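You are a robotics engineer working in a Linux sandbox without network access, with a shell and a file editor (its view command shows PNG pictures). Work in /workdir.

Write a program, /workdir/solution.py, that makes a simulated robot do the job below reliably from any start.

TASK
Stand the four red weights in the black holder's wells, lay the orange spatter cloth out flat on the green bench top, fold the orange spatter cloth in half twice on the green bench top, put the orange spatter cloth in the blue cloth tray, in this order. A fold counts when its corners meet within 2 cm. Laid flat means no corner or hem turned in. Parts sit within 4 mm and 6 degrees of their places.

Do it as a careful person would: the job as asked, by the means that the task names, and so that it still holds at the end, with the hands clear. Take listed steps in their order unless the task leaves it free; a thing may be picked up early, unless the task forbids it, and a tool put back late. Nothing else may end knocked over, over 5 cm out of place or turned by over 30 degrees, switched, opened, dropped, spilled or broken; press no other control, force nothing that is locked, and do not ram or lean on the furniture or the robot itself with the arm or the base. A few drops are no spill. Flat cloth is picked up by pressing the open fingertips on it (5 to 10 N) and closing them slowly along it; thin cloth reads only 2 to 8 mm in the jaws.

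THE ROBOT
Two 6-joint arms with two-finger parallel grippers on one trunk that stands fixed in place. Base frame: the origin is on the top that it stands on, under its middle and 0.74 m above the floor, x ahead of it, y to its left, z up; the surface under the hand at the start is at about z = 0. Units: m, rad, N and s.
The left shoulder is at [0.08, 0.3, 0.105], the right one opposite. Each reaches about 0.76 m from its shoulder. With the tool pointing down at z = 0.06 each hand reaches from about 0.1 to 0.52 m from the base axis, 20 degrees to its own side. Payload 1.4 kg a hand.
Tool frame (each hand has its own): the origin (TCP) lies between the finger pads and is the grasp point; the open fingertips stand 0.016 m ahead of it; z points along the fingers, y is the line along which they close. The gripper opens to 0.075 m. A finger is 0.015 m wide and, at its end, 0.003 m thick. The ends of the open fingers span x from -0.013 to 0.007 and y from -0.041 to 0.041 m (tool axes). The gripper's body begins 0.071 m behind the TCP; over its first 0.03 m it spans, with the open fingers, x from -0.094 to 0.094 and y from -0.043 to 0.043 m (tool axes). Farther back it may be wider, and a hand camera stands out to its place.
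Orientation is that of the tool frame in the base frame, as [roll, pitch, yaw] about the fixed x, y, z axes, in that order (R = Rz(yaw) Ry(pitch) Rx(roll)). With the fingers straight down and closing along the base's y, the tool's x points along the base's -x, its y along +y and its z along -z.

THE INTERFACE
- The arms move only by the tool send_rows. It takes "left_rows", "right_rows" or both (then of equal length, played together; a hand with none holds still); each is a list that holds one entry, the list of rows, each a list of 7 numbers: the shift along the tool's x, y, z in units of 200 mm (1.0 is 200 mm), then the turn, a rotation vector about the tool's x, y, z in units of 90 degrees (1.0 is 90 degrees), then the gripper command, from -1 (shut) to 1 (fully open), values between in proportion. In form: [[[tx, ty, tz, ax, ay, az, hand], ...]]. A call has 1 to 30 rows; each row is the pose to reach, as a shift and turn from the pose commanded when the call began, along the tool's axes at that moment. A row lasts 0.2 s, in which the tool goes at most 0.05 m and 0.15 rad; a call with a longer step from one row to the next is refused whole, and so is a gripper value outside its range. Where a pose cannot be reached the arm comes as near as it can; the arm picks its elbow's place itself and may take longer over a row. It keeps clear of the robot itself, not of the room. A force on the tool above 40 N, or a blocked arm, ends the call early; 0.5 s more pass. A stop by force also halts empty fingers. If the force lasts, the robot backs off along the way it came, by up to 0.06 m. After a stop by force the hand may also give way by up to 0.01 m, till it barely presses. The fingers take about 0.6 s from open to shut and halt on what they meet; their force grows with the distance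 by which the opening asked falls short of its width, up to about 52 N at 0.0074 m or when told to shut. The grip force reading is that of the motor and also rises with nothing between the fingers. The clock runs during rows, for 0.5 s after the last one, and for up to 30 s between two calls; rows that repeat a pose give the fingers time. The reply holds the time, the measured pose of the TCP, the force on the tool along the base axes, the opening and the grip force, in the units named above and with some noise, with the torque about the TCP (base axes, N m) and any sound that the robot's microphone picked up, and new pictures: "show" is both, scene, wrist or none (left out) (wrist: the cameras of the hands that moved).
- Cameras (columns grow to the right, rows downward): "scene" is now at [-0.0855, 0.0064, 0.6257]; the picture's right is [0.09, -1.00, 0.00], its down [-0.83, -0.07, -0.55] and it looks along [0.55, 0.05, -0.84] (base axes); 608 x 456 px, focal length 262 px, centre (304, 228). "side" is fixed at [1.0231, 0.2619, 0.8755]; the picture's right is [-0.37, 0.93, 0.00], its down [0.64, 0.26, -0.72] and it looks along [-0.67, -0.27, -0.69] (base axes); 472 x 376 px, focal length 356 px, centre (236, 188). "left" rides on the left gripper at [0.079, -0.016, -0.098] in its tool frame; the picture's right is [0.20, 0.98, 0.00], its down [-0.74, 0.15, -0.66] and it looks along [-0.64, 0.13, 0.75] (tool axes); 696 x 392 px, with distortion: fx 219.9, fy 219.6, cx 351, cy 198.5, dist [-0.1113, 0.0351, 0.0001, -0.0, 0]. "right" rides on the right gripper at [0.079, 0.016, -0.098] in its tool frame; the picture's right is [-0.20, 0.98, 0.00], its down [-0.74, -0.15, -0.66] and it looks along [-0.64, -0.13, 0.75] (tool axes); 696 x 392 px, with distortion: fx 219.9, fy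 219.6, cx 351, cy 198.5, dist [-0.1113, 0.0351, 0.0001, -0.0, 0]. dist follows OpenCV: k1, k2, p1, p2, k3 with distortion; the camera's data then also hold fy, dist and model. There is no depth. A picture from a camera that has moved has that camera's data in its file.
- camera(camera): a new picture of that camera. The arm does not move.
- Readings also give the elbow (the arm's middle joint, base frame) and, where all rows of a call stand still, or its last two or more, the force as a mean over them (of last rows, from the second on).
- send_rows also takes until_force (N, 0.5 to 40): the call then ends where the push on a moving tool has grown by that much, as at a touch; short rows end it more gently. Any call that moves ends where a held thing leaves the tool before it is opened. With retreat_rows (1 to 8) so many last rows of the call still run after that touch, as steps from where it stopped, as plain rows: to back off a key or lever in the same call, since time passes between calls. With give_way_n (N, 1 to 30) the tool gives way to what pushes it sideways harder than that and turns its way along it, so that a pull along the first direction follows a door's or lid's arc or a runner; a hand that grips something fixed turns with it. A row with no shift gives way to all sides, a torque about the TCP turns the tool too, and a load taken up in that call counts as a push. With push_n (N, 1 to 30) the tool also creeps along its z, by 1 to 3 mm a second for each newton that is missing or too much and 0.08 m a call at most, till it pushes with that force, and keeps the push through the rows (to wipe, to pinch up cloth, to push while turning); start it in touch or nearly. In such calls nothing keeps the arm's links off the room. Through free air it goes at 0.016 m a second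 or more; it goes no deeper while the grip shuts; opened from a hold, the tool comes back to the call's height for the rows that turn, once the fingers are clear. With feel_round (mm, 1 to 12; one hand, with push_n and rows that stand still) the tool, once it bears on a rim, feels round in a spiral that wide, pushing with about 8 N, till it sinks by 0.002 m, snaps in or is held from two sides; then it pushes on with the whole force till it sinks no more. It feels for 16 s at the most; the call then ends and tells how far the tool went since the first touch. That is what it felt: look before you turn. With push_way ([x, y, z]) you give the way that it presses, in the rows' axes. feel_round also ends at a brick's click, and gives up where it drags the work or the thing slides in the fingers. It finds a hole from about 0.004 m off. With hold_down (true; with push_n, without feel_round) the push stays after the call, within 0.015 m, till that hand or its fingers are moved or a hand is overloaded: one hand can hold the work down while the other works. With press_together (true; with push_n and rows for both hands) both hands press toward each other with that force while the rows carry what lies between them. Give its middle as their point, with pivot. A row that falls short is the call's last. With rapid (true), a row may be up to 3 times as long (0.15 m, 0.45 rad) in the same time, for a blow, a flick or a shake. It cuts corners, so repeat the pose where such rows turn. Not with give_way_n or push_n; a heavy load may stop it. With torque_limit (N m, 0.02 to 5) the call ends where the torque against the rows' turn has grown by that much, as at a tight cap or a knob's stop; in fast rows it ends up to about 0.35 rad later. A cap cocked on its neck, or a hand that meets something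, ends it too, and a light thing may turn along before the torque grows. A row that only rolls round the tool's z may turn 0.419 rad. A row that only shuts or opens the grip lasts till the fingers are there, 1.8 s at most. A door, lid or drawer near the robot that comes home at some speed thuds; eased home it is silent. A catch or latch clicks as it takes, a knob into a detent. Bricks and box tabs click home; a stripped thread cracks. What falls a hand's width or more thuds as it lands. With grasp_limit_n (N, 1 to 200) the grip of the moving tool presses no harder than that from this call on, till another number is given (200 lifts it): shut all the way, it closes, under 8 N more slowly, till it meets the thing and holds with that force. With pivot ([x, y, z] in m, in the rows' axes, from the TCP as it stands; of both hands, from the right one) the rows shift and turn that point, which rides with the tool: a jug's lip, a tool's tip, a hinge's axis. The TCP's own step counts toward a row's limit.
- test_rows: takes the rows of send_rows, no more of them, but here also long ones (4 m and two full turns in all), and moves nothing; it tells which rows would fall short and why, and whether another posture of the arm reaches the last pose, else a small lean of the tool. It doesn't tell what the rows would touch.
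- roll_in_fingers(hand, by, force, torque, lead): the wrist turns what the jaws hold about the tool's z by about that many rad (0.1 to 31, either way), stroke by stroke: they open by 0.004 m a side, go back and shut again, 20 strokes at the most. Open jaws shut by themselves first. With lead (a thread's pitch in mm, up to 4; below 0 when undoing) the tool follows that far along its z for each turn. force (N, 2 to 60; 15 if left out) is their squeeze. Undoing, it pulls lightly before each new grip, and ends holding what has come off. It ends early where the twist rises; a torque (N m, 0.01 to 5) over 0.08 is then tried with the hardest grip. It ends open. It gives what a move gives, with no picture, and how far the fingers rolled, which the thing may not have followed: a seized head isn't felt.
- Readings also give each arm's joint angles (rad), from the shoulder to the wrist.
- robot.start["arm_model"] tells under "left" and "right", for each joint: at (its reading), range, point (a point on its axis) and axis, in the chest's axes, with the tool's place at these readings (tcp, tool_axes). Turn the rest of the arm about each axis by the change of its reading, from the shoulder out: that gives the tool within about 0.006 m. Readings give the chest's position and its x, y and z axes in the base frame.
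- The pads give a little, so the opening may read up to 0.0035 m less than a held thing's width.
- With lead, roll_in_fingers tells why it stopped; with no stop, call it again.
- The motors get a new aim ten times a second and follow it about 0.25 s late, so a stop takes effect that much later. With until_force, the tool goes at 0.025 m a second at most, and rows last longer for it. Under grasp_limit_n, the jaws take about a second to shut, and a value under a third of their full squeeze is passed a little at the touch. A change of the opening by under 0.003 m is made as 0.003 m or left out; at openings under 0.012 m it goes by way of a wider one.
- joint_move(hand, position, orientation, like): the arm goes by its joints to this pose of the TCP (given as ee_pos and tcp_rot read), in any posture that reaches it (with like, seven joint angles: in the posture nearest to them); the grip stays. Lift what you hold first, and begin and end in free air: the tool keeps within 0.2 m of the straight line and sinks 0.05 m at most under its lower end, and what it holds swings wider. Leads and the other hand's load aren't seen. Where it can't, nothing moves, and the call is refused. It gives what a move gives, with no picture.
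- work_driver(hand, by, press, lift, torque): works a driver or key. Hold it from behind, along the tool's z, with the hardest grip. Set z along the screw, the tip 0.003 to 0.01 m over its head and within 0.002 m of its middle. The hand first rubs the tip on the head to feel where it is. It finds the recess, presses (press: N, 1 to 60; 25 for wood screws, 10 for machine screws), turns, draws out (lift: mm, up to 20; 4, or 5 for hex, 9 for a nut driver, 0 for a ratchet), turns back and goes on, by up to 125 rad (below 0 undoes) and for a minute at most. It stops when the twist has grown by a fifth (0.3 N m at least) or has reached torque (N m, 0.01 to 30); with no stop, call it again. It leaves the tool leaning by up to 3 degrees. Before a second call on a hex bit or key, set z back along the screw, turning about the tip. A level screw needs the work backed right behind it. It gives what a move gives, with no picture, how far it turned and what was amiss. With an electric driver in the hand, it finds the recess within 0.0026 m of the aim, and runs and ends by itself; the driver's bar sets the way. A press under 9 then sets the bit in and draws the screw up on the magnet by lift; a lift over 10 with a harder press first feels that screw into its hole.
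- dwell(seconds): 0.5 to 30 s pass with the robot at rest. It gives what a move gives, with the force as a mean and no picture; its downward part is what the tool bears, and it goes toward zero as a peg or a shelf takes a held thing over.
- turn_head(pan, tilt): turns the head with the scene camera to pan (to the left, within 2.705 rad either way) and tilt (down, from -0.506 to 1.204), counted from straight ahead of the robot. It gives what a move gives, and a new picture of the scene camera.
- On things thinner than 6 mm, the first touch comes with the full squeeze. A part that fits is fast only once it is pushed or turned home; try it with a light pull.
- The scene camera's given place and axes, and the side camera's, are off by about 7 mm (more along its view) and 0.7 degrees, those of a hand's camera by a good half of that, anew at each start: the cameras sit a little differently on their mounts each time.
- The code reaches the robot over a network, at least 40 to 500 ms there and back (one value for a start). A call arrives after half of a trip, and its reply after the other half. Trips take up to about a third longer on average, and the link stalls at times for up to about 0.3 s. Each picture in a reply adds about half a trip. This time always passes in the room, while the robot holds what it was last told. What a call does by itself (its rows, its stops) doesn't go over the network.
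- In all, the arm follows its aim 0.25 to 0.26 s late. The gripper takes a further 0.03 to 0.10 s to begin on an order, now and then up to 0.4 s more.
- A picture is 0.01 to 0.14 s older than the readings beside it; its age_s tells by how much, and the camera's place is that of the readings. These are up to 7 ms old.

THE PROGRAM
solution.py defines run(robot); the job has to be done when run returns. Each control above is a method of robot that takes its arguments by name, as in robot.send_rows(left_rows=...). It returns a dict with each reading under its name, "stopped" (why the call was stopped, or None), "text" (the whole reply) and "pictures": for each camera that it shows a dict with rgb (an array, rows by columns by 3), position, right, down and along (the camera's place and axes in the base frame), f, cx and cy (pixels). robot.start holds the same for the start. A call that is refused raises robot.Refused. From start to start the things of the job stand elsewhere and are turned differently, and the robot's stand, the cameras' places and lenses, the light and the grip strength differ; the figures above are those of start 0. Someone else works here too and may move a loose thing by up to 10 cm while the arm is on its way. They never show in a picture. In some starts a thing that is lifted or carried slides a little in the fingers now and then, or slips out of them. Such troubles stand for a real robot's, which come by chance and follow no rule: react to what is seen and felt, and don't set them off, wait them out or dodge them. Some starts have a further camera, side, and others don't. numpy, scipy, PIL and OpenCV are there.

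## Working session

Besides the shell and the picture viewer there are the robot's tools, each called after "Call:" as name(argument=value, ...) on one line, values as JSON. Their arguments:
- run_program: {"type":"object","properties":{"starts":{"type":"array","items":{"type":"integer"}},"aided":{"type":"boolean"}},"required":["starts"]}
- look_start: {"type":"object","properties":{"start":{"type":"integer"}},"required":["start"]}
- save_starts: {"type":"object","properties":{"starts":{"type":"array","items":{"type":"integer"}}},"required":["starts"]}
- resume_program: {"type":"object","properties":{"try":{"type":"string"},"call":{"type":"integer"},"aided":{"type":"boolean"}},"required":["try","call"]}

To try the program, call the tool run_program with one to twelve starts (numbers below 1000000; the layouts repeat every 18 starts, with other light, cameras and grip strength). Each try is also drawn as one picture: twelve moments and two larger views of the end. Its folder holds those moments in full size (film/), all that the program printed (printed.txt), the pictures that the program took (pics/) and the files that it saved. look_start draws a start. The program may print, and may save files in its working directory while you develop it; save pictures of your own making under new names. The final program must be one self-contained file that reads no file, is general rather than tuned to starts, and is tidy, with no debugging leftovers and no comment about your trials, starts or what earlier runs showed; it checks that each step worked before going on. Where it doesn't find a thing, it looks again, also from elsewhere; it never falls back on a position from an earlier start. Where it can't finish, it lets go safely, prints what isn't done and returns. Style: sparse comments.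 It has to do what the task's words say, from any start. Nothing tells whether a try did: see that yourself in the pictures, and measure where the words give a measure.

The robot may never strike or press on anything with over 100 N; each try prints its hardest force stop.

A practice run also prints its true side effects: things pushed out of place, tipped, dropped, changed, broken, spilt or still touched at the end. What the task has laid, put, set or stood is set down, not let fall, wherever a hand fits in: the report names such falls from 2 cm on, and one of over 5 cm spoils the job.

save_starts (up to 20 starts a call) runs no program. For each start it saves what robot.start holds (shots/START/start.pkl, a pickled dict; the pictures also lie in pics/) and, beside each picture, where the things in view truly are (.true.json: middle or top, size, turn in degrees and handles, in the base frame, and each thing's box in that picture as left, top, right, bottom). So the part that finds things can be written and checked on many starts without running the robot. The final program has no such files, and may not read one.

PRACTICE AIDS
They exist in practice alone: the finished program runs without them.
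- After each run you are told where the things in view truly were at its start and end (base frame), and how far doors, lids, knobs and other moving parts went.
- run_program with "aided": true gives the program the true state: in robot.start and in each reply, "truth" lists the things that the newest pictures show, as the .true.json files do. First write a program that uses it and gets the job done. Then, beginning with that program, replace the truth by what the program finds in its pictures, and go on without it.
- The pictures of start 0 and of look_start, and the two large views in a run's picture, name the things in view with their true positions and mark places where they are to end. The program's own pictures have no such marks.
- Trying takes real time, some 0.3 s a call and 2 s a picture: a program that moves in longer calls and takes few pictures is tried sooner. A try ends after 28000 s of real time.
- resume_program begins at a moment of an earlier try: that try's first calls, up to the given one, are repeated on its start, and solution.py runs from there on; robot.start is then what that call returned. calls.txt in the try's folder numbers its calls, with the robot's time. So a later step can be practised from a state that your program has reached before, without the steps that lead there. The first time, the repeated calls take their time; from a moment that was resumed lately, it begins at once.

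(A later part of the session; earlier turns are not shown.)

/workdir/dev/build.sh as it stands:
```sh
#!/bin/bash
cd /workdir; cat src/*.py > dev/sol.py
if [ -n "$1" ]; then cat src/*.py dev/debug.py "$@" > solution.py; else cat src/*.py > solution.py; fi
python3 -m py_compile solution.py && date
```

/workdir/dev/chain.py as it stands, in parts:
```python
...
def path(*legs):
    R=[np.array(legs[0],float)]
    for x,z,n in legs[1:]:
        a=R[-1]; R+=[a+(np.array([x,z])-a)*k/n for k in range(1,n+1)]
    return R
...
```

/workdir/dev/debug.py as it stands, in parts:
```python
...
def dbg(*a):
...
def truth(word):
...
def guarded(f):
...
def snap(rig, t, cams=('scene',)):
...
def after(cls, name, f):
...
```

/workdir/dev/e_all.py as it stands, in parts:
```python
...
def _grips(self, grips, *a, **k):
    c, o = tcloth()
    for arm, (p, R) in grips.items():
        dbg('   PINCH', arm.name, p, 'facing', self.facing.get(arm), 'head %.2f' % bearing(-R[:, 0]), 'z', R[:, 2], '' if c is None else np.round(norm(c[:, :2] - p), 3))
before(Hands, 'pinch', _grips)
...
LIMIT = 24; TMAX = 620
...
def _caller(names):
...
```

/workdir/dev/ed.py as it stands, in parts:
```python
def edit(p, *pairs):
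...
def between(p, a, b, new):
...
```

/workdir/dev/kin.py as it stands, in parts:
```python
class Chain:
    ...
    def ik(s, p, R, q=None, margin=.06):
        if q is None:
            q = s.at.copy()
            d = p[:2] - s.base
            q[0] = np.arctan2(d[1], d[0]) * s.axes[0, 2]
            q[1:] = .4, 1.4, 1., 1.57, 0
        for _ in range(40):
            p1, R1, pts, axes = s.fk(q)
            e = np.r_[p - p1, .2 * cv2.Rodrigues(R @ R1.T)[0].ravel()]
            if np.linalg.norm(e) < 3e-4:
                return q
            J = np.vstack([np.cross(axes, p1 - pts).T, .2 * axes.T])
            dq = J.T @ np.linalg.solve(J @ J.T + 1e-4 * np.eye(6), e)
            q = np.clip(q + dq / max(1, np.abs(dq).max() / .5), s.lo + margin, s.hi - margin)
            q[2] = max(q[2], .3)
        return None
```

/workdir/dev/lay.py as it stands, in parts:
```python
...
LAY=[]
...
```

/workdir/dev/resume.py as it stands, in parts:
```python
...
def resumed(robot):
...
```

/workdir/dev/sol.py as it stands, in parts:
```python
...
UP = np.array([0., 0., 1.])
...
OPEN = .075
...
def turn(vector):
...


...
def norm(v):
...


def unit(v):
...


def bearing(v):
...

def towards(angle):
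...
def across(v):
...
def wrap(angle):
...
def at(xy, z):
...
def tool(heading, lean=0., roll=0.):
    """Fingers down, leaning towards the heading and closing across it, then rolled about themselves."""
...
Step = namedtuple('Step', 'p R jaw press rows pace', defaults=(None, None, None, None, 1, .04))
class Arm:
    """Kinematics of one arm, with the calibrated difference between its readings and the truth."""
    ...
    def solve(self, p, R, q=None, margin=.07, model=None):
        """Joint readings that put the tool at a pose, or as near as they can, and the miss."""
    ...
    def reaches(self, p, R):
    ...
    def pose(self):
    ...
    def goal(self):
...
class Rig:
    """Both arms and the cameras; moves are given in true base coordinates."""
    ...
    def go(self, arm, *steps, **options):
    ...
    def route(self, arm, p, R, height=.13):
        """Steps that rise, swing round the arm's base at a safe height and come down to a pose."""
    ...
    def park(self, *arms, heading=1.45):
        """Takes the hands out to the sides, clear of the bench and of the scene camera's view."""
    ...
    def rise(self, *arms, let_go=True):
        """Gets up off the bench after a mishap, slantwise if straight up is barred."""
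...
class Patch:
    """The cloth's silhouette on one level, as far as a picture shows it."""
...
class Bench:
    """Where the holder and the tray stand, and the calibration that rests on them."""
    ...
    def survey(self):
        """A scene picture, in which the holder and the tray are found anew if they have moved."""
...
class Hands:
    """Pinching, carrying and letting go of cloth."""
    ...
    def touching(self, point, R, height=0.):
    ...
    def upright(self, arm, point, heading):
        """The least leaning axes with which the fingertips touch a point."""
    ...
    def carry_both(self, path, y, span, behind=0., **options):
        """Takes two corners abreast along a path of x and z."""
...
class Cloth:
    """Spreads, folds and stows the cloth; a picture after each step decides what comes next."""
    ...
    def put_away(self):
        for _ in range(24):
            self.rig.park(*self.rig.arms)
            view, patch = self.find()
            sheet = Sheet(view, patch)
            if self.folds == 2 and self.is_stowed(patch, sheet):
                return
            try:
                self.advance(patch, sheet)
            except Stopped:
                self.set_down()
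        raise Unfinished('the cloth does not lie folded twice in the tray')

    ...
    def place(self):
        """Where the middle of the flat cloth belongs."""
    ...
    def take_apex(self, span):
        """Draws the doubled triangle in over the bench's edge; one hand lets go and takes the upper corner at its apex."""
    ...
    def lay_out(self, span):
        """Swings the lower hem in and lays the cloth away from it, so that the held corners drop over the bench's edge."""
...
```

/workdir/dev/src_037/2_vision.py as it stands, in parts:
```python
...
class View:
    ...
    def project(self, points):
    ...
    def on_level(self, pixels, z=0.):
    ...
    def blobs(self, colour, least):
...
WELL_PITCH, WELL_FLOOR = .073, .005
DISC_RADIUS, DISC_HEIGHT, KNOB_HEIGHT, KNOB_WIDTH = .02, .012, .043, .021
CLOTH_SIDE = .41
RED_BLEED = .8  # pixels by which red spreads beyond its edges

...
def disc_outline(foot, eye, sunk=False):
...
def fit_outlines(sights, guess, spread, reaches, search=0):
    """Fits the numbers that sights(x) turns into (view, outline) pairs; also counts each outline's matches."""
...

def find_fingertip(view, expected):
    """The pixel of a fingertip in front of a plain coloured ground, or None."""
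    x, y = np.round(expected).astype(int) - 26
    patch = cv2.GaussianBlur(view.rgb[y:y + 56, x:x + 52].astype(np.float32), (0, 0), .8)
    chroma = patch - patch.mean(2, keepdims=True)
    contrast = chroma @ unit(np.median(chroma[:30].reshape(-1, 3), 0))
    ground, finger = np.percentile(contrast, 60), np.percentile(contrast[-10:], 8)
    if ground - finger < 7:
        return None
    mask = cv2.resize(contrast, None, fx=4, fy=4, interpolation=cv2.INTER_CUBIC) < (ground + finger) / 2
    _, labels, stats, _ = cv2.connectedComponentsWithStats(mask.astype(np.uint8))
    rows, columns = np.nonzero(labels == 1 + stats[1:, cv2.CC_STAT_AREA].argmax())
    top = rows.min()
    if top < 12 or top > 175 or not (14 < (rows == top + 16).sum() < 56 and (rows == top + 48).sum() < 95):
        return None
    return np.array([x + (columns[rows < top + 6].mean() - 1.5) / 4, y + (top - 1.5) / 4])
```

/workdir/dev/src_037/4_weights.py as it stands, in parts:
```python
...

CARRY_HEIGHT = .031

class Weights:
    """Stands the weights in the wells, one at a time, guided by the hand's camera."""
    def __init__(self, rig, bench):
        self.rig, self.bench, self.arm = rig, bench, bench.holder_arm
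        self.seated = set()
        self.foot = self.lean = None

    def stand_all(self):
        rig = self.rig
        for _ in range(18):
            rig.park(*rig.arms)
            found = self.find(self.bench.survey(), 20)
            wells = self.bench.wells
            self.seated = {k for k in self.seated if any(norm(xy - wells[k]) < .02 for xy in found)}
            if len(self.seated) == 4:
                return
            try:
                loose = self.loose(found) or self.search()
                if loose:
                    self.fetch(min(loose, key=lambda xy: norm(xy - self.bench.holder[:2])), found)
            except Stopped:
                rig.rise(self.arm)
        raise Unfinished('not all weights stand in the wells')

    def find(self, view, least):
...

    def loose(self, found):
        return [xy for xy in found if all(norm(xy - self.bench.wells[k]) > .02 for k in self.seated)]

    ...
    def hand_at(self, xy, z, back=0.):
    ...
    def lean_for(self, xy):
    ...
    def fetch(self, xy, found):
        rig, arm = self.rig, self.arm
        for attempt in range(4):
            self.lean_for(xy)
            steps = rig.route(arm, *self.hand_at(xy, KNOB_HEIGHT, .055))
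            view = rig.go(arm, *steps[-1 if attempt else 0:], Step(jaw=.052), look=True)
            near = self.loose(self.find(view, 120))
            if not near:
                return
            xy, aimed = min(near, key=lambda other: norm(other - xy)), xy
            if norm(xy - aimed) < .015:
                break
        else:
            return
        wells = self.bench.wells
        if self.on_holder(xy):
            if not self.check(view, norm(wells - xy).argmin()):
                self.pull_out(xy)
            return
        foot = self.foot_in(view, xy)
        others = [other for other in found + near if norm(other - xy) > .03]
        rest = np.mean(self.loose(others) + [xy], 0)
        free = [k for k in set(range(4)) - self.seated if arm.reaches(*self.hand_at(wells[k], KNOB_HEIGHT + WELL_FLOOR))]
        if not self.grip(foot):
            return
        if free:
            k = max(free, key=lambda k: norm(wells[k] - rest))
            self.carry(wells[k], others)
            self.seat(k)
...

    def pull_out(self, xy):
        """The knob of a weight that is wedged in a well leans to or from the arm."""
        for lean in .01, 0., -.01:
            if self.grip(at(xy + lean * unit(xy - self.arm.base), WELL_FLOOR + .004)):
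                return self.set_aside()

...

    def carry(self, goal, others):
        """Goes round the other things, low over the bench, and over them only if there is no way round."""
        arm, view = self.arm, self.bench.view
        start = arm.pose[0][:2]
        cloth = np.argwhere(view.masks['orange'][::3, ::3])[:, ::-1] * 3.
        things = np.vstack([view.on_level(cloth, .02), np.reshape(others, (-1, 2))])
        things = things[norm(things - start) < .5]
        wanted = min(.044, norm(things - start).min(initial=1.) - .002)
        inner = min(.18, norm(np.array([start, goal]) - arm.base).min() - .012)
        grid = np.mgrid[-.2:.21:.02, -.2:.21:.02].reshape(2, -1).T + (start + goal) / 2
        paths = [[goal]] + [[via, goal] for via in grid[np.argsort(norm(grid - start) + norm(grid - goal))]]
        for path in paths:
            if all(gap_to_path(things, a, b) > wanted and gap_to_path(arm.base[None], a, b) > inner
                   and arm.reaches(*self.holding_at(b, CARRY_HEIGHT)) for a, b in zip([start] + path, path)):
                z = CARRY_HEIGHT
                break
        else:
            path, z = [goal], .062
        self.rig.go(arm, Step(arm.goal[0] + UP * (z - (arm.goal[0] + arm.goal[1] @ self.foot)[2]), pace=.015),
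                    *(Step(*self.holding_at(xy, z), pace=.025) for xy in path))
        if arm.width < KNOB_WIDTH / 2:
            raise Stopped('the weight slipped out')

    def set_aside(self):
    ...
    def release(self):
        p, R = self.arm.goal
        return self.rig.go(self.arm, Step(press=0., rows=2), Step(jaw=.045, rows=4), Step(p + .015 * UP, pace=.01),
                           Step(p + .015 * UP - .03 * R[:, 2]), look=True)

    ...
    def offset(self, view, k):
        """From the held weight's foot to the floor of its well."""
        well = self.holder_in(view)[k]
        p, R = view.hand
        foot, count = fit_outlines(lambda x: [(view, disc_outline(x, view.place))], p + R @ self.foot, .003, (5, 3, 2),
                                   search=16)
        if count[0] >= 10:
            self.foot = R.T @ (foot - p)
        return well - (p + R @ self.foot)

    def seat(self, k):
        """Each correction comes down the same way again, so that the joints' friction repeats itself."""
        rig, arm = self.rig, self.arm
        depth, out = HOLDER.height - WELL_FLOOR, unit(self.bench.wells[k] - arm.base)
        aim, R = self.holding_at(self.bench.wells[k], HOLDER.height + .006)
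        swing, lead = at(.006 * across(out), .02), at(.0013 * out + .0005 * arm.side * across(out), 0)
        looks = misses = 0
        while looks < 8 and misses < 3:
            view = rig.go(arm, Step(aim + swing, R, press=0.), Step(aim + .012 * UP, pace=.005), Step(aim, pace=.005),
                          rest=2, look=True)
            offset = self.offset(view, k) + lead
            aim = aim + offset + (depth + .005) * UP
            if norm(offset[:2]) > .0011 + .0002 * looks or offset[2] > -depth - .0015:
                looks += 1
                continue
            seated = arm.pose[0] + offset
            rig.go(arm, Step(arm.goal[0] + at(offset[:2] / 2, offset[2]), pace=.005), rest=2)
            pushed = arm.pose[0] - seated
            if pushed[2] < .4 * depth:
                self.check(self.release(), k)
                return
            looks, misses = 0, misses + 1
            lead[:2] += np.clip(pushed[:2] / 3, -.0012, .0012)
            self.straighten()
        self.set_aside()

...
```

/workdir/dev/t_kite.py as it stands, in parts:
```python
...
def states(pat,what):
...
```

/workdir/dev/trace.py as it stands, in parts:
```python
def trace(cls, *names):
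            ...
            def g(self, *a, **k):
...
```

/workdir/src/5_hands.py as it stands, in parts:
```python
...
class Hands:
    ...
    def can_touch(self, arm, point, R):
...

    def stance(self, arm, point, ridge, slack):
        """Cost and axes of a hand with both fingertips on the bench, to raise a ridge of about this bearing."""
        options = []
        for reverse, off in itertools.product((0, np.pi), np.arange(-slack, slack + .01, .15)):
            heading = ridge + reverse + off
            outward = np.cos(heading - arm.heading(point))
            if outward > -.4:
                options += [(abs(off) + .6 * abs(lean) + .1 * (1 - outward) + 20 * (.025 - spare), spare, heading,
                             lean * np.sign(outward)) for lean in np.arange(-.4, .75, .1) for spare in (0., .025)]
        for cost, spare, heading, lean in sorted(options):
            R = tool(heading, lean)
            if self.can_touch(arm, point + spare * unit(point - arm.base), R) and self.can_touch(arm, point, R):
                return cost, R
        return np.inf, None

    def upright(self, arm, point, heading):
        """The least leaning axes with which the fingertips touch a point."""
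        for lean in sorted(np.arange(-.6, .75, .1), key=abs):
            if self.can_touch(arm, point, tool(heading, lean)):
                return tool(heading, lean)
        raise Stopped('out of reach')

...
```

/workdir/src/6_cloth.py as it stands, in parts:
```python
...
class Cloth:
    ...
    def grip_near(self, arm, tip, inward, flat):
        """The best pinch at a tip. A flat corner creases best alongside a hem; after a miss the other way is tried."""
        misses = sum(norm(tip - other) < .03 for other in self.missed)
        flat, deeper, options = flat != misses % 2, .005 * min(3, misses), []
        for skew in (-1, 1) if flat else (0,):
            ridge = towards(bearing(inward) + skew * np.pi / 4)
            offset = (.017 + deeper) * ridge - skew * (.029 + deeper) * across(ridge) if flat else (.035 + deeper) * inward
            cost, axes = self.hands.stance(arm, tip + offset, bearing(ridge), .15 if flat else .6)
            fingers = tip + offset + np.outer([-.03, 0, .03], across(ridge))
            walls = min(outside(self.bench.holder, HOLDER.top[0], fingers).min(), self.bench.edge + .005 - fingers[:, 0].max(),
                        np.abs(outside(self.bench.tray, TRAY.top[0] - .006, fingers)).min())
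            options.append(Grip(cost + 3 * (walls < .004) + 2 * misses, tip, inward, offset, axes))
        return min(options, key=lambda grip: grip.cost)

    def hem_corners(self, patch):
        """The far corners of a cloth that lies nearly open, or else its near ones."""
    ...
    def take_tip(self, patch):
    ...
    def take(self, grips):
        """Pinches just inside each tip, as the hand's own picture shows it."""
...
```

```bash
cd /workdir/dev; cat > /tmp/p3.py <<'E'
from ed import *
edit('src/2_vision.py',
('''def find_fingertip(''','''def posture_of(view, xy, ground):
    """The middle of a fallen weight's disc and its axis, by the silhouette that fits best."""
    blob = min(view.blobs('red', 120), key=lambda blob: norm(view.on_level(blob.mean(0), .015) - xy))
    origin, ring = np.round(blob.mean(0)) - 80, towards(np.arange(0, 2 * np.pi, .3)).T
    red, bare = (cv2.getRectSubPix(view.masks[colour].astype(np.uint8), (161, 161), (origin + 80).tolist()) > 0
                 for colour in ('red', 'bench'))

    def silhouette(points):
        hull = cv2.convexHull(np.round(16 * (view.project(points) - origin)).astype(np.int32))
        return cv2.fillConvexPoly(np.zeros(red.shape, np.uint8), hull, 1, shift=4) > 0

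    options = []
    for tilt, heading in [(0., 0.), *itertools.product((.4, .9, 1.5, 1.88, 2.35), np.arange(0, 2 * np.pi, .16))]:
        axes = turn(tilt * at(across(towards(heading)), 0)).T
        parts = [np.vstack([height * axes[2] + radius * ring @ axes[:2] for height, radius in part]) for part in WEIGHT_PARTS]
        z = ground - np.vstack(parts)[:, 2].min()
        centre = at(view.on_level(blob.mean(0), z), z)
        for _ in range(2):
            disc, knob = (silhouette(centre + part) for part in parts)
            disc &= ~(knob & (axes[2] @ (view.place - centre) > 0))
            score = (disc & red).sum() / (disc | red).sum() - .3 * bare[knob].mean()
            shift = blob.mean(0) - origin - np.argwhere(disc).mean(0)[::-1]
            centre = at(view.on_level(view.project(centre) + shift, z), z)
        options.append((score, centre, axes[2]))
    return max(options, key=lambda option: option[0])[1:]


def find_fingertip('''),
('''CLOTH_SIDE = .41
''','''WEIGHT_PARTS = ((-.006, .0205), (.006, .0205), (.01, .009)), ((.02, .0105), (.04, .0105))  # heights and radii
CLOTH_SIDE = .41
'''))
edit('src/4_weights.py',
('CARRY_HEIGHT = .031','CARRY_HEIGHT = .037'),
('''        self.seated = set()
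''','''        self.seated, self.tried = set(), []
'''),
('for _ in range(18):','for _ in range(24):'),
('''                    self.fetch(min(loose, key=lambda xy: norm(xy - self.bench.holder[:2])), found)
''','''                    xy = min(loose, key=lambda xy: norm(xy - self.bench.holder[:2]) + .1 * self.tries_at(xy))
                    self.fetch(xy, found)
'''),
('''    def loose(self, found):''','''    def tries_at(self, xy):
        return sum(norm(xy - other) < .025 for other in self.tried)

    def loose(self, found):'''),
('''        rig, arm = self.rig, self.arm
        for attempt in range(4):''','''        rig, arm, tries = self.rig, self.arm, self.tries_at(xy)
        self.tried.append(xy)
        for attempt in range(4):'''),
('''                self.pull_out(xy)
            return
        foot = self.foot_in(view, xy)
''','''                self.pull_out(xy, *posture_of(view, xy, WELL_FLOOR), tries)
            return
        foot, count = self.foot_in(view, xy)
        if count < 12 or count < 15 and tries % 2:
            centre, axis = posture_of(view, xy, 0.)
            if axis[2] < .5:
                return self.stand_up(centre, axis)
'''))
between('src/4_weights.py','    def pull_out(','    def carry(','''    def pull_out(self, xy, centre, axis, tries):
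        """Takes a weight off the holder: by its disc if it lies, by its knob if it is wedged in a well."""
        if (axis[2] < .7) != (tries % 3 == 2):
            self.close_on(centre, axis, 200.)
            self.foot = self.arm.goal[1].T @ (at(centre, WELL_FLOOR) - self.arm.pose[0])
            return self.set_aside() if self.arm.width > DISC_HEIGHT else self.release()
        for lean in .01, 0., -.01:
            if self.grip(at(xy + lean * unit(xy - self.arm.base), WELL_FLOOR + .004), .005):
                return self.set_aside()

    def stand_up(self, centre, axis, force=2.):
        """Lifted by its knob in a light grip, a lying weight swings upright."""
        rig, arm = self.rig, self.arm
        try:
            self.close_on(centre + .033 * axis, axis, force)
            over = at(centre, arm.goal[0][2]) + arm.goal[0] - at(centre + .033 * axis, arm.goal[0][2])
            rig.go(arm, Step(at((arm.goal[0] + over) / 2, .06), pace=.01), Step(at(over, .065), pace=.01), Step(rows=4))
            rig.go(arm, Step(at(over, .048), pace=.006), rest=2)
        finally:
            rig.grip([arm], [.045, .045], 200.)
        self.release()

    def close_on(self, point, axis, force):
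        """Shuts the fingers' ends on a point of a fallen weight, across its axis."""
        arm = self.arm
        roll = wrap(2 * (bearing(axis) - arm.heading(point))) / 2
        options = [tool(arm.heading(point), lean, roll + more) for lean in np.arange(0, .9, .1) for more in (0, -np.pi, np.pi)]
        R = next((R for R in options if all(arm.reaches(point - back * R[:, 2], R) for back in (0., .05))), options[0])
        self.rig.go(arm, Step(point - .06 * R[:, 2], R, .058), rest=0)
        self.approach(point - .009 * R[:, 2], R)
        self.rig.grip([arm], [0.] * 3, force)

    @staticmethod
    def foot_in(view, xy):
        """A standing weight's foot, and how well it fits; its size in the picture tells how far the arm has sagged."""
        foot, count = fit_outlines(lambda x: [(view, disc_outline(x, view.place))], at(xy, .003), np.array([.008, .008, .004]),
                                   (6, 4, 2), search=10)
        return foot + (view.place - foot) * (np.clip(foot[2], -.001, .011) - foot[2]) / (view.place[2] - foot[2]), count[0]

    def approach(self, goal, R):
        aim = goal
        for _ in range(2):
            self.rig.go(self.arm, Step(aim - .025 * R[:, 2], R), Step(aim, pace=.01), rest=2)
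            miss = goal - self.arm.pose[0]
            if norm(miss) < .0035:
                break
            aim = aim + miss

    def grip(self, foot, tolerance=.0025):
        rig, arm = self.rig, self.arm
        self.approach(*self.hand_at(foot[:2], foot[2] + KNOB_HEIGHT))
        rig.go(arm, Step(jaw=.02, rows=3), Step(jaw=0., rows=3))
        p, R = arm.pose
        self.foot = R.T @ (foot - p) * [1, 0, 1]
        if abs(arm.width - KNOB_WIDTH) > tolerance:
            self.release()
            return False
        return True

''')
edit('src/4_weights.py',
('''Step(jaw=.045, rows=4), Step(p + .015 * UP, pace=.01),''','''Step(jaw=min(OPEN, self.arm.width + .024), rows=4), Step(p + .015 * UP, pace=.01),'''),
('''        """From the held weight's foot to the floor of its well."""''','''        """From the held weight's foot to the floor of its well; None if it does not hang upright."""'''),
('''        return well - (p + R @ self.foot)
''','''        return well - (p + R @ self.foot) if count[0] >= 7 else None
'''),
('''            offset = self.offset(view, k) + lead
''','''            offset = self.offset(view, k)
            if offset is None:
                break
            offset = offset + lead
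'''))
E
PYTHONPATH=. python3 /tmp/p3.py
cat > e_fall.py <<'E'
def _w(bench):
    return [(np.round(t['centre'], 3).tolist(), t['tilt']) for t in truth('weight')]
def near_truth(arm):
    t = min(truth('weight'), key=lambda t: norm(np.array(t['centre'][:2]) - arm.pose[0][:2])); return np.round(t['centre'], 3).tolist(), t['tilt']
_go = Rig.go
def _go2(self, arm, *steps, **k):
    r = _go(self, arm, *steps, **k)
    if _caller(('stand_up',)) and arm.jaw == 0:
        snap(self, 'stand', ('right',)); dbg('   hang', near_truth(arm), 'w %.4f' % arm.width, arm.pose[0])
    return r
Rig.go = _go2
_po = posture_of
def posture_of(view, xy, g):
    c, a = _po(view, xy, g); t = min(truth('weight'), key=lambda t: norm(np.array(t['centre'][:2]) - xy))
    dbg('   POSTURE', c, 'tilt %.0f head %.0f' % (np.degrees(np.arccos(a[2])), np.degrees(bearing(a))), 'true', t['tilt'], 'err', np.round(1000 * (c + .017 * a - t['centre']))); return c, a
trace(Weights, 'stand_up', 'close_on')
def _fall(robot):
    rig, bench = resumed(robot); w = Weights(rig, bench); arm = w.arm
    for a in rig.arms: a.adrift = False
    xy = np.array([.279, -.243])
    for force in (8., 5., 3., 2., 1.2):
        w.lean_for(xy)
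        view = rig.go(arm, *rig.route(arm, *w.hand_at(xy, KNOB_HEIGHT, .055)), Step(jaw=.052), look=True)
        xy = min(w.find(view, 120), key=lambda o: norm(o - xy))
        dbg('FORCE', force, near_truth(arm))
        if near_truth(arm)[1] < 10: break
        try: w.stand_up(*posture_of(view, xy, 0.), force)
        except Stopped: rig.rise(arm)
run = guarded(_fall)
E
python3 resume.py 037_start119 39 dev/trace.py dev/e_fall.py
```

```text
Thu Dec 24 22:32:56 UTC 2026
```

Call:
resume_program(try="037_start119", call=39, aided=true)

```text
start 119: the program ran to its end; ended at 98 s after 2 calls; force stops 0; side effects: none; picture: runs/038_start119/film.png
truly, at the start (base frame, m): red cloth weight middle [0.453, -0.339, 0.023], turned -57.0 degrees; red cloth weight middle [0.444, -0.246, 0.023], turned 156.0 degrees; red cloth weight middle [0.274, -0.233, 0.023], turned 61.0 degrees; red cloth weight middle [0.4, -0.439, 0.023], turned -140.0 degrees; orange spatter cloth middle [0.299, -0.006, 0.021], its own corners [[0.337, -0.127, 0.001], [0.397, 0.0, 0.003], [0.154, 0.066, 0.001], [0.306, -0.109, 0.003]], 20% lying open; green bench top top [0.185, 0.0, 0.0], turned 90.0 degrees; cloth tray top [0.357, 0.269, 0.004], turned 93.0 degrees; blue cloth tray middle [0.357, 0.269, 0.015], turned 93.0 degrees
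truly, at the end (base frame, m): red cloth weight middle [0.453, -0.339, 0.023], turned -57.0 degrees; red cloth weight middle [0.444, -0.246, 0.023], turned 156.0 degrees; red cloth weight middle [0.276, -0.244, 0.02], turned -160.0 degrees; red cloth weight middle [0.4, -0.439, 0.023], turned -140.0 degrees; orange spatter cloth middle [0.299, -0.006, 0.021], its own corners [[0.337, -0.127, 0.001], [0.397, 0.0, 0.003], [0.154, 0.066, 0.001], [0.306, -0.109, 0.003]], 20% lying open; green bench top top [0.185, 0.0, 0.0], turned 90.0 degrees; cloth tray top [0.357, 0.269, 0.004], turned 93.0 degrees; blue cloth tray middle [0.357, 0.269, 0.015], turned 93.0 degrees
ost recent call last):
  File "solution.py", line 1784, in g
    f(robot)
    ~^^^^^^^
  File "solution.py", line 1890, in _fall
    view = rig.go(arm, *rig.route(arm, *w.hand_at(xy, KNOB_HEIGHT, .055)), Step(jaw=.052), look=True)
  File "solution.py", line 1875, in _go2
    if _caller(('stand_up',)) and arm.jaw == 0:
       ^^^^^^^
NameError: name '_caller' is not defined. Did you mean: '_call'?
```

```bash
cd /workdir/dev; python3 resume.py 037_start119 39 dev/trace.py dev/e_all.py dev/e_fall.py
```

```text
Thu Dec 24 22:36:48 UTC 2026
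```

Call:
resume_program(try="037_start119", call=39, aided=true)

```text
start 119: the program ran to its end; ended at 121 s after 12 calls; force stops 0; side effects: none; picture: runs/039_start119/film.png
truly, at the start (base frame, m): red cloth weight middle [0.453, -0.339, 0.023], turned -57.0 degrees; red cloth weight middle [0.444, -0.246, 0.023], turned 156.0 degrees; red cloth weight middle [0.274, -0.233, 0.023], turned 61.0 degrees; red cloth weight middle [0.4, -0.439, 0.023], turned -140.0 degrees; orange spatter cloth middle [0.299, -0.006, 0.021], its own corners [[0.337, -0.127, 0.001], [0.397, 0.0, 0.003], [0.154, 0.066, 0.001], [0.306, -0.109, 0.003]], 20% lying open; green bench top top [0.185, 0.0, 0.0], turned 90.0 degrees; cloth tray top [0.357, 0.269, 0.004], turned 93.0 degrees; blue cloth tray middle [0.357, 0.269, 0.015], turned 93.0 degrees
truly, at the end (base frame, m): red cloth weight middle [0.453, -0.339, 0.023], turned -57.0 degrees; red cloth weight middle [0.444, -0.246, 0.023], turned 156.0 degrees; red cloth weight middle [0.262, -0.212, 0.023], turned 113.0 degrees; red cloth weight middle [0.4, -0.439, 0.023], turned -140.0 degrees; orange spatter cloth middle [0.299, -0.006, 0.021], its own corners [[0.337, -0.127, 0.001], [0.397, 0.0, 0.003], [0.154, 0.066, 0.001], [0.306, -0.109, 0.003]], 20% lying open; green bench top top [0.185, 0.0, 0.0], turned 90.0 degrees; cloth tray top [0.357, 0.269, 0.004], turned 93.0 degrees; blue cloth tray middle [0.357, 0.269, 0.015], turned 93.0 degrees
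```

```bash
cd /workdir; cat runs/039_start119/dbg.txt | cut -c1-200
```

```text
[40 0]    true resumed [[0.337, -0.127, 0.001], [0.397, 0.0, 0.003], [0.154, 0.066, 0.001], [0.306, -0.109, 0.003]]
[41 98] FORCE 8.0 ([0.276, -0.244, 0.02], 90)
[41 98]    POSTURE [ 0.2714 -0.2359  0.0207] tilt 86 head -76 true 90 err [-0. -8.  2.]
[41 98] > stand_up [[ 0.2714 -0.2359  0.0207] [ 0.2445 -0.9671  0.0707] 8] 
[41 98] > close_on [[ 0.2795 -0.2678  0.023 ] [ 0.2445 -0.9671  0.0707] 8] 
[46 110]    true stand [[0.337, -0.127, 0.001], [0.397, 0.0, 0.003], [0.154, 0.066, 0.001], [0.306, -0.109, 0.003]] 0.2
[46 110]    hang ([0.261, -0.221, 0.033], 24) w 0.0215 [ 0.2669 -0.2365  0.0614]
[48 112]    true stand [[0.337, -0.127, 0.001], [0.397, 0.0, 0.003], [0.154, 0.066, 0.001], [0.306, -0.109, 0.003]] 0.2
[48 112]    hang ([0.263, -0.217, 0.027], 14) w 0.0215 [ 0.2674 -0.2308  0.0523]
[51 121] FORCE 5.0 ([0.262, -0.212, 0.023], 0)
[51 121] real 42
```

```bash
cd /workdir/dev; cat > /tmp/p4.py <<'E'
from ed import *
between('src/4_weights.py','    def stand_up(','    def close_on(','''    def stand_up(self, centre, axis):
        """Lifted by its knob in a light grip, a lying weight swings upright."""
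        rig, arm = self.rig, self.arm
        try:
            self.close_on(centre + .034 * axis, axis, 4.5)
            p, inward = arm.goal[0], at(-.025 * unit(axis[:2]), 0)
            rig.go(arm, Step(at(p + inward / 2, .058), pace=.01), Step(at(p + inward, .062), pace=.01), Step(rows=3),
                   Step(at(p + inward, .045), pace=.006), rest=2)
        finally:
            rig.grip([arm], [.045, .045], 200.)
        self.release()

''')
E
PYTHONPATH=. python3 /tmp/p4.py
python3 - <<'E'
from lay import LAY
import numpy as np
src='''
_TRAYS = %r
def layout():
    t = [t for t in _T['truth'] if t['name'] == 'cloth tray'][0]['top'][:2]
    return int(norm(np.array(_TRAYS) - t).argmin())
def near_truth(arm):
    t = min(truth('weight'), key=lambda t: norm(np.array(t['centre'][:2]) - arm.pose[0][:2])); return np.round(t['centre'], 3).tolist(), t['tilt']
_po = posture_of
def posture_of(view, xy, g):
    c, a = _po(view, xy, g); t = min(truth('weight'), key=lambda t: norm(np.array(t['centre'][:2]) - xy))
    dbg('   POSTURE', c, 'tilt %%.0f head %%.0f' %% (np.degrees(np.arccos(a[2])), np.degrees(bearing(a))), 'true', t['tilt'], 'err', np.round(1000 * (c + .017 * a - t['centre']))); return c, a
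trace(Weights, 'stand_up', 'close_on')
after(Weights, 'release', lambda w, r: dbg('   released', near_truth(w.arm)))
_sa = Weights.stand_all
_done = []
def _topple(self):
    if not _done:
        _done.append(1); rig, arm = self.rig, self.arm
        rig.park(*rig.arms); view = self.bench.survey(); k = layout(); rnd = np.random.default_rng(k)
        if k in TOPPLE:
            found = sorted(self.find(view, 20), key=lambda xy: norm(xy - arm.base))
            for j, xy in enumerate(found[:2]):
              try:
                self.lean_for(xy); self.lean = max(self.lean, .7)
                view = rig.go(arm, *rig.route(arm, *self.hand_at(xy, KNOB_HEIGHT, .055)), Step(jaw=.052), look=True)
                xy = min(self.find(view, 120), key=lambda o: norm(o - xy))
                if not self.grip(self.foot_in(view, xy)[0], .005): continue
                spot = self.bench.holder[:2] + rnd.uniform(-.04, .04, 2) if j else xy
                spot = arm.base + min(norm(spot - arm.base), .3) * unit(spot - arm.base)
                p = at(spot, .075 if j else .06); R = tool(arm.heading(p) + rnd.uniform(-1.3, 1.3), -.7)
                rig.go(arm, Step(at(arm.goal[0], .11)), Step(at(p, .11), tool(arm.heading(p), .1)), Step(at(p, .11), R), Step(p, R), Step(jaw=.06, rows=2), Step(rows=4), Step(at(p, .12)), look=True)
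                dbg('TOPPLED', near_truth(arm))
              except Stopped: rig.rise(arm)
    return _sa(self)
Weights.stand_all = _topple
TOPPLE = (0, 9, 10, 13)
TMAX = 860; LIMIT = 40
''' % [np.round(l['tray'][:2],3).tolist() for l in LAY]
open('e_fall.py','w').write(src)
E
sed -i "s/'facing', self.facing.get(arm), /'twist %.2f' % self.twist.get(arm, 0), /" trace.py
sed -i "s/for _ in range(24):\n            self.rig.park/X/" ../src/6_cloth.py; python3 - <<'E'
import sys; sys.path.insert(0,'/workdir/dev')
from ed import *
edit('src/6_cloth.py',('for _ in range(24):','for _ in range(40):'))
E
./build.sh dev/trace.py dev/e_all.py dev/e_fall.py; cat t_fake.py
```

```text
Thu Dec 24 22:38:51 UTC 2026
"""plays cloth moves against a fake robot that just follows, to count rows and catch exceptions"""
from off import *
L=Log('/workdir/runs/031_start16'); rig=L.rig
class Fake:
    class Refused(Exception): pass
def call(name,**kw):
    if name=='send_rows':
        rows={k:np.array(v[0]) for k,v in kw.items() if k.endswith('_rows')}
        r=next(iter(rows.values())); st=np.diff(np.vstack([np.zeros(7),r]),axis=0)
        print('  rows',len(r),'max step %.3f turn %.2f'%(.2*norm(st[:,:3]).max(),1.57*norm(st[:,3:6]).max()),kw.get('rapid',''))
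    for a in rig.arms: a.q=a.goal_q; a.width=.002
    return {'stopped':None}
rig.call=call
i=[i for i,e in enumerate(L.log) if e.get('tag','').endswith('lay_out')][0]
v=L.view(i,'scene'); rig.look=lambda arm=None:v
b=Bench(rig); b.holder,b.tray,b.edge=L.holder,L.tray,.592; b.holder_arm,b.tray_arm=rig.right,rig.left
c=Cloth(rig,b); h=c.hands
for a in rig.arms: h.facing[a]=-1; h.roll[a]=0.; a.jaw=0
h.carry_both([(.34,.42)],0,.39)
try: c.lay_out(.39)
except Stopped as e: print(e)
print(c.near_hem(Patch(v,(.34,0),(.24,.35)),0))
```

```bash
cd /workdir/dev; cat > t_smoke.py <<'E'
from off import *
from t_kite import states
import re,time
def fake(L,i):
    rig=L.rig; e=L.log[i]
    for a in rig.arms:
        for k in('error','lens_place','lens_turn'): setattr(a,k,e['arms'][a.name][k])
        a.adrift=False
    worst=[0]
    oc=Arm.command
    def call(name,**kw):
        for a in rig.arms: a.q=a.goal_q; a.width=.002
        rig.views={a:v for a in rig.arms}
        return {'stopped':None}
    rig.call=call; v=L.view(i,'scene'); rig.look=lambda arm=None:v
    b=Bench(rig); b.holder,b.tray=L.holder,L.tray; b.edge=[x['extra']['edge'] for x in L.log if 'extra' in x][0]; b.holder_arm,b.tray_arm=rig.right,rig.left; b.view=v
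    for a in rig.arms: a.obstacles=b.obstacles
    return rig,b,Cloth(rig,b),v
MISS=[]
oc=Arm.command
def cmd(s,p,R,press):
    r=oc(s,p,R,press); m=norm(s.goal[0]-p)
    if m>.004: MISS.append((s.name,np.round(p,2).tolist(),round(m,3)))
    return r
Arm.command=cmd
op=Hands.pinch
def pinch(s,grips,*a,**k):
    for arm,(p,R) in grips.items(): print('   pinch',arm.name,p.round(3),'head %.0f lean %.0f twist %.0f elbow %.2f'%(np.degrees(bearing(-R[:,0])),np.degrees(np.arccos(-R[2,2])),np.degrees(wrap(s.twist[arm])),arm.solve(s.touching(p,R),R)[0][2]))
    return op(s,grips,*a,**k)
Hands.pinch=pinch
if __name__=='__main__':
  seen=set()
  for d,L,i in states('037*','apex'):
    if d in seen: continue
    seen.add(d); rig,b,c,v=fake(L,i); print(d[-11:],c.place); t=time.time()
    for a in rig.arms: c.hands.twist[a]=0; c.hands.roll[a]=0.; a.jaw=0
    c.hands.stretch=lambda *a:.57
    c.hands.carry_both([(c.place[0],.34)],c.place[1],.57); MISS.clear()
    try: c.take_apex(.56); c.hands.carry_both([(.34,.42)],c.place[1],.36); c.lay_out(.36)
    except Stopped as e: print('  ',e)
    print('   miss',MISS[:3],len(MISS),'%.1fs'%(time.time()-t))
E
python3 t_smoke.py
```

```text
37_start110 [0.362  0.0008]Traceback (most recent call last):
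  File "/workdir/dev/t_smoke.py", line 39, in <module>
    try: c.take_apex(.56); c.hands.carry_both([(.34,.42)],c.place[1],.36); c.lay_out(.36)
         ~~~~~~~~~~~^^^^^
  File "/workdir/dev/sol.py", line 1545, in take_apex
    if len(rim) and self.take_second(arm, rim[np.argmax(rim[:, 0])], patch, True):
                    ~~~~~~~~~~~~~~~~^^^^^^^^^^^^^^^^^^^^^^^^^^^^^^^^^^^^^^^^^^^^^
  File "/workdir/dev/sol.py", line 1504, in take_second
    self.take({arm: self.grip_near(arm, tip, patch.inward(tip), flat)})
    ~~~~~~~~~^^^^^^^^^^^^^^^^^^^^^^^^^^^^^^^^^^^^^^^^^^^^^^^^^^^^^^^^^^
  File "/workdir/dev/sol.py", line 1487, in take
    grip = grips[arm]
           ~~~~~^^^^^
KeyError: <sol.Arm object at 0x7f101c2bb620>
```

```bash
cd /workdir/dev; sed -i "s/rig.views={a:v for a in rig.arms}/rig.views={a:v for a in rig.arms if a.name+'_rows' in kw}/" t_smoke.py; python3 t_smoke.py
```

```text
37_start110 [0.362  0.0008]
   pinch right [0.421 0.012] head 145 lean 0 twist -45 elbow 1.12
   miss [] 0 0.9s
37_start111 [ 0.31   -0.0073]
   pinch right [0.41  0.029] head 58 lean 11 twist -135 elbow 1.05
   miss [] 0 0.7s
37_start113 [ 0.362  -0.0635]
   pinch right [ 0.408 -0.033] head 58 lean 0 twist -135 elbow 1.09
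   miss [] 0 0.9s
37_start114 [0.36  0.173]
   pinch left [0.401 0.147] head -30 lean 0 twist 135 elbow 1.47
   miss [] 0 0.9s
37_start118 [0.362  0.0007]
   pinch right [0.401 0.042] head 54 lean 17 twist -135 elbow 1.17
   miss [] 0 0.8s
37_start120 [ 0.358  -0.0149]
   pinch right [0.398 0.002] head -41 lean 0 twist 135 elbow 1.25
   miss [] 0 0.7s
37_start121 [0.362  0.0008]
   pinch right [0.366 0.034] head 122 lean 0 twist -45 elbow 1.14
   miss [] 0 0.7s
37_start122 [ 0.362  -0.0885]
   pinch right [ 0.416 -0.057] head 49 lean 6 twist -135 elbow 1.19
   miss [] 0 0.9s
37_start123 [0.358  0.0005]
   pinch right [ 0.387 -0.015] head 129 lean 0 twist -45 elbow 1.28
   miss [] 0 0.8s
37_start124 [0.36   0.0012]
   pinch right [0.423 0.055] head 37 lean 23 twist -135 elbow 1.23
   miss [] 0 0.9s
```

```bash
cd /workdir/dev; cat > /tmp/p5.py <<'E'
from ed import *
between('src/5_hands.py','    def stance(','    def upright(','''    def stance(self, arm, point, wanted, slack):
        """Cost and axes of a hand of about this heading, with both fingertips on the bench and some reach to spare."""
        options = []
        for heading in wanted + np.arange(-slack, slack + .01, .15):
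            outward = np.cos(heading - arm.heading(point))
            if outward > -.4:
                options += [(abs(heading - wanted) + .6 * abs(lean) + .1 * (1 - outward) + .5 * (not spare), spare, heading,
                             lean * np.sign(outward)) for lean in np.arange(-.4, .75, .1) for spare in (0., .025)]
        for cost, spare, heading, lean in sorted(options):
            R = tool(heading, lean)
            if self.can_touch(arm, point + spare * unit(point - arm.base), R) and self.can_touch(arm, point, R):
                return cost, R
        return np.inf, None

''')
edit('src/6_cloth.py',
('''        for skew in (-1, 1) if flat else (0,):
            ridge = towards(bearing(inward) + skew * np.pi / 4)
            offset = (.017 + deeper) * ridge - skew * (.029 + deeper) * across(ridge) if flat else (.035 + deeper) * inward
            cost, axes = self.hands.stance(arm, tip + offset, bearing(ridge), .15 if flat else .6)
''','''        for twist in np.pi * arm.side * np.array((.25, .75) if flat else (0., 1.)):
            ridge = np.sign(np.cos(twist)) * towards(bearing(inward) + twist)
            offset = (.041 + deeper) * inward - .012 * ridge if flat else (.035 + deeper) * inward
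            cost, axes = self.hands.stance(arm, tip + offset, bearing(inward) + twist, .15 if flat else .6)
'''))
E
PYTHONPATH=. python3 /tmp/p5.py; ./build.sh dev/trace.py dev/e_all.py dev/e_fall.py; python3 t_smoke.py; cat > /tmp/s2.py <<'E'
from t_smoke import *
for d in sorted(glob.glob('/workdir/runs/037*')):
    L=Log(d)
    for i,e in enumerate(L.log):
        if e.get('tag','').split(' ')[1:2]==['find']:
            v=L.view(i,'scene'); p=Patch(v)
            if p.area>.85*CLOTH_SIDE**2 or i<70:
                rig,b,c,v=fake(L,i); t=time.time()
                h=c.hem_corners(p); print(d[-3:],e['n'],'%.2f'%(p.area/CLOTH_SIDE**2),h and [round(g.cost,2) for g in h.values()])
                try:
                    if h: c.take(h)
                    else: c.take_tip(p)
                except Stopped as x: print(x)
                if i>70: break
E
PYTHONPATH=. python3 /tmp/s2.py
```

```text
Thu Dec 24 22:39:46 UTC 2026
37_start110 [0.362  0.0008]
   pinch right [0.421 0.012] head 145 lean 0 twist -45 elbow 1.12
   miss [] 0 0.8s
37_start111 [ 0.31   -0.0073]
   pinch right [0.41  0.029] head 58 lean 11 twist -135 elbow 1.05
   miss [] 0 0.6s
37_start113 [ 0.362  -0.0635]
   pinch right [ 0.408 -0.033] head 58 lean 0 twist -135 elbow 1.09
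   miss [] 0 0.8s
37_start114 [0.36  0.173]
   pinch left [0.401 0.147] head -30 lean 0 twist 135 elbow 1.47
   miss [] 0 0.9s
37_start118 [0.362  0.0007]
   pinch right [0.401 0.042] head 54 lean 17 twist -135 elbow 1.17
   miss [] 0 0.8s
37_start120 [ 0.358  -0.0149]
   pinch right [0.398 0.002] head 139 lean 0 twist -45 elbow 1.32
   miss [] 0 0.7s
37_start121 [0.362  0.0008]
   pinch right [0.366 0.034] head 122 lean 0 twist -45 elbow 1.14
   miss [] 0 0.7s
37_start122 [ 0.362  -0.0885]
   pinch right [ 0.416 -0.057] head 49 lean 6 twist -135 elbow 1.19
   miss [] 0 0.8s
37_start123 [0.358  0.0005]
   pinch right [ 0.387 -0.015] head 129 lean 0 twist -45 elbow 1.28
   miss [] 0 0.7s
37_start124 [0.36   0.0012]
   pinch right [0.423 0.055] head 37 lean 23 twist -135 elbow 1.23
   miss [] 0 0.8sTraceback (most recent call last):
  File "/tmp/s2.py", line 1, in <module>
    from t_smoke import *
  File "/workdir/dev/t_smoke.py", line 1, in <module>
    from off import *
  File "/workdir/dev/off.py", line 1, in <module>
    from sol import *
  File "/workdir/dev/sol.py", line 6, in <module>
    import cv2
ModuleNotFoundError: No module named 'cv2'
```

```bash
cd /workdir/dev; cp /tmp/s2.py t_smoke2.py; python3 t_smoke2.py
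```

```text
110 56 0.21 None
   pinch left [0.233 0.027] head 18 lean 0 twist 0 elbow 1.86
110 106 1.00 [np.float64(0.3), np.float64(0.19)]
   pinch left [0.575 0.156] head -5 lean 29 twist 135 elbow 1.18
   pinch right [ 0.541 -0.181] head -5 lean 17 twist -135 elbow 1.11
111 52 0.20 None
   pinch left [0.263 0.115] head 8 lean 0 twist 0 elbow 1.98
111 106 0.96 None
   pinch left [0.174 0.181] head -16 lean 0 twist 45 elbow 2.38
113 56 0.20 None
   pinch left [0.177 0.031] head -71 lean 0 twist 0 elbow 1.88
113 149 1.00 [np.float64(0.3), np.float64(0.18)]
   pinch left [0.571 0.11 ] head -3 lean 29 twist 135 elbow 1.14
   pinch right [ 0.561 -0.235] head 7 lean 17 twist -135 elbow 1.14
114 58 0.19 None
   pinch left [0.271 0.323] head 9 lean 0 twist 0 elbow 2.24
118 52 0.18 None
   pinch left [0.217 0.154] head 3 lean 0 twist 0 elbow 2.33
118 176 0.87 [np.float64(0.24), np.float64(0.24)]
   pinch left [0.584 0.187] head 6 lean 23 twist 135 elbow 1.10
   pinch right [ 0.55 -0.15] head 2 lean 23 twist -135 elbow 1.15
120 54 0.20 None
   pinch left [0.261 0.052] head 4 lean 0 twist 0 elbow 1.82
120 174 0.99 [np.float64(0.3), np.float64(0.18)]
   pinch left [0.572 0.145] head 1 lean 29 twist 135 elbow 1.14
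   pinch right [ 0.544 -0.191] head 5 lean 17 twist -135 elbow 1.18
121 63 0.19 None
   pinch left [0.174 0.035] head -117 lean 0 twist -180 elbow 1.94
121 148 0.94 [np.float64(0.24), np.float64(0.24)]
   pinch left [0.574 0.179] head -2 lean 23 twist 135 elbow 1.12
   pinch right [ 0.563 -0.159] head 7 lean 23 twist -135 elbow 1.19
122 61 0.19 None
   pinch left [0.246 0.041] head 14 lean 0 twist 0 elbow 1.94
122 119 0.98 [np.float64(0.31), np.float64(0.18)]
   pinch left [0.577 0.091] head -0 lean 29 twist 135 elbow 1.06
   pinch right [ 0.562 -0.255] head 1 lean 17 twist -135 elbow 1.08
123 55 0.24 None
   pinch left [0.229 0.166] head 0 lean 0 twist 0 elbow 2.26
123 186 0.89 None
   pinch right [ 0.152 -0.134] head -10 lean 0 twist -45 elbow 2.39
124 53 0.20 None
   pinch left [ 0.268 -0.004] head -126 lean 0 twist -180 elbow 1.61
124 221 0.97 [np.float64(0.02), np.float64(0.04)]
   pinch left [0.212 0.175] head -4 lean 0 twist 45 elbow 2.30
   pinch right [ 0.174 -0.16 ] head -2 lean 0 twist -45 elbow 2.41
```

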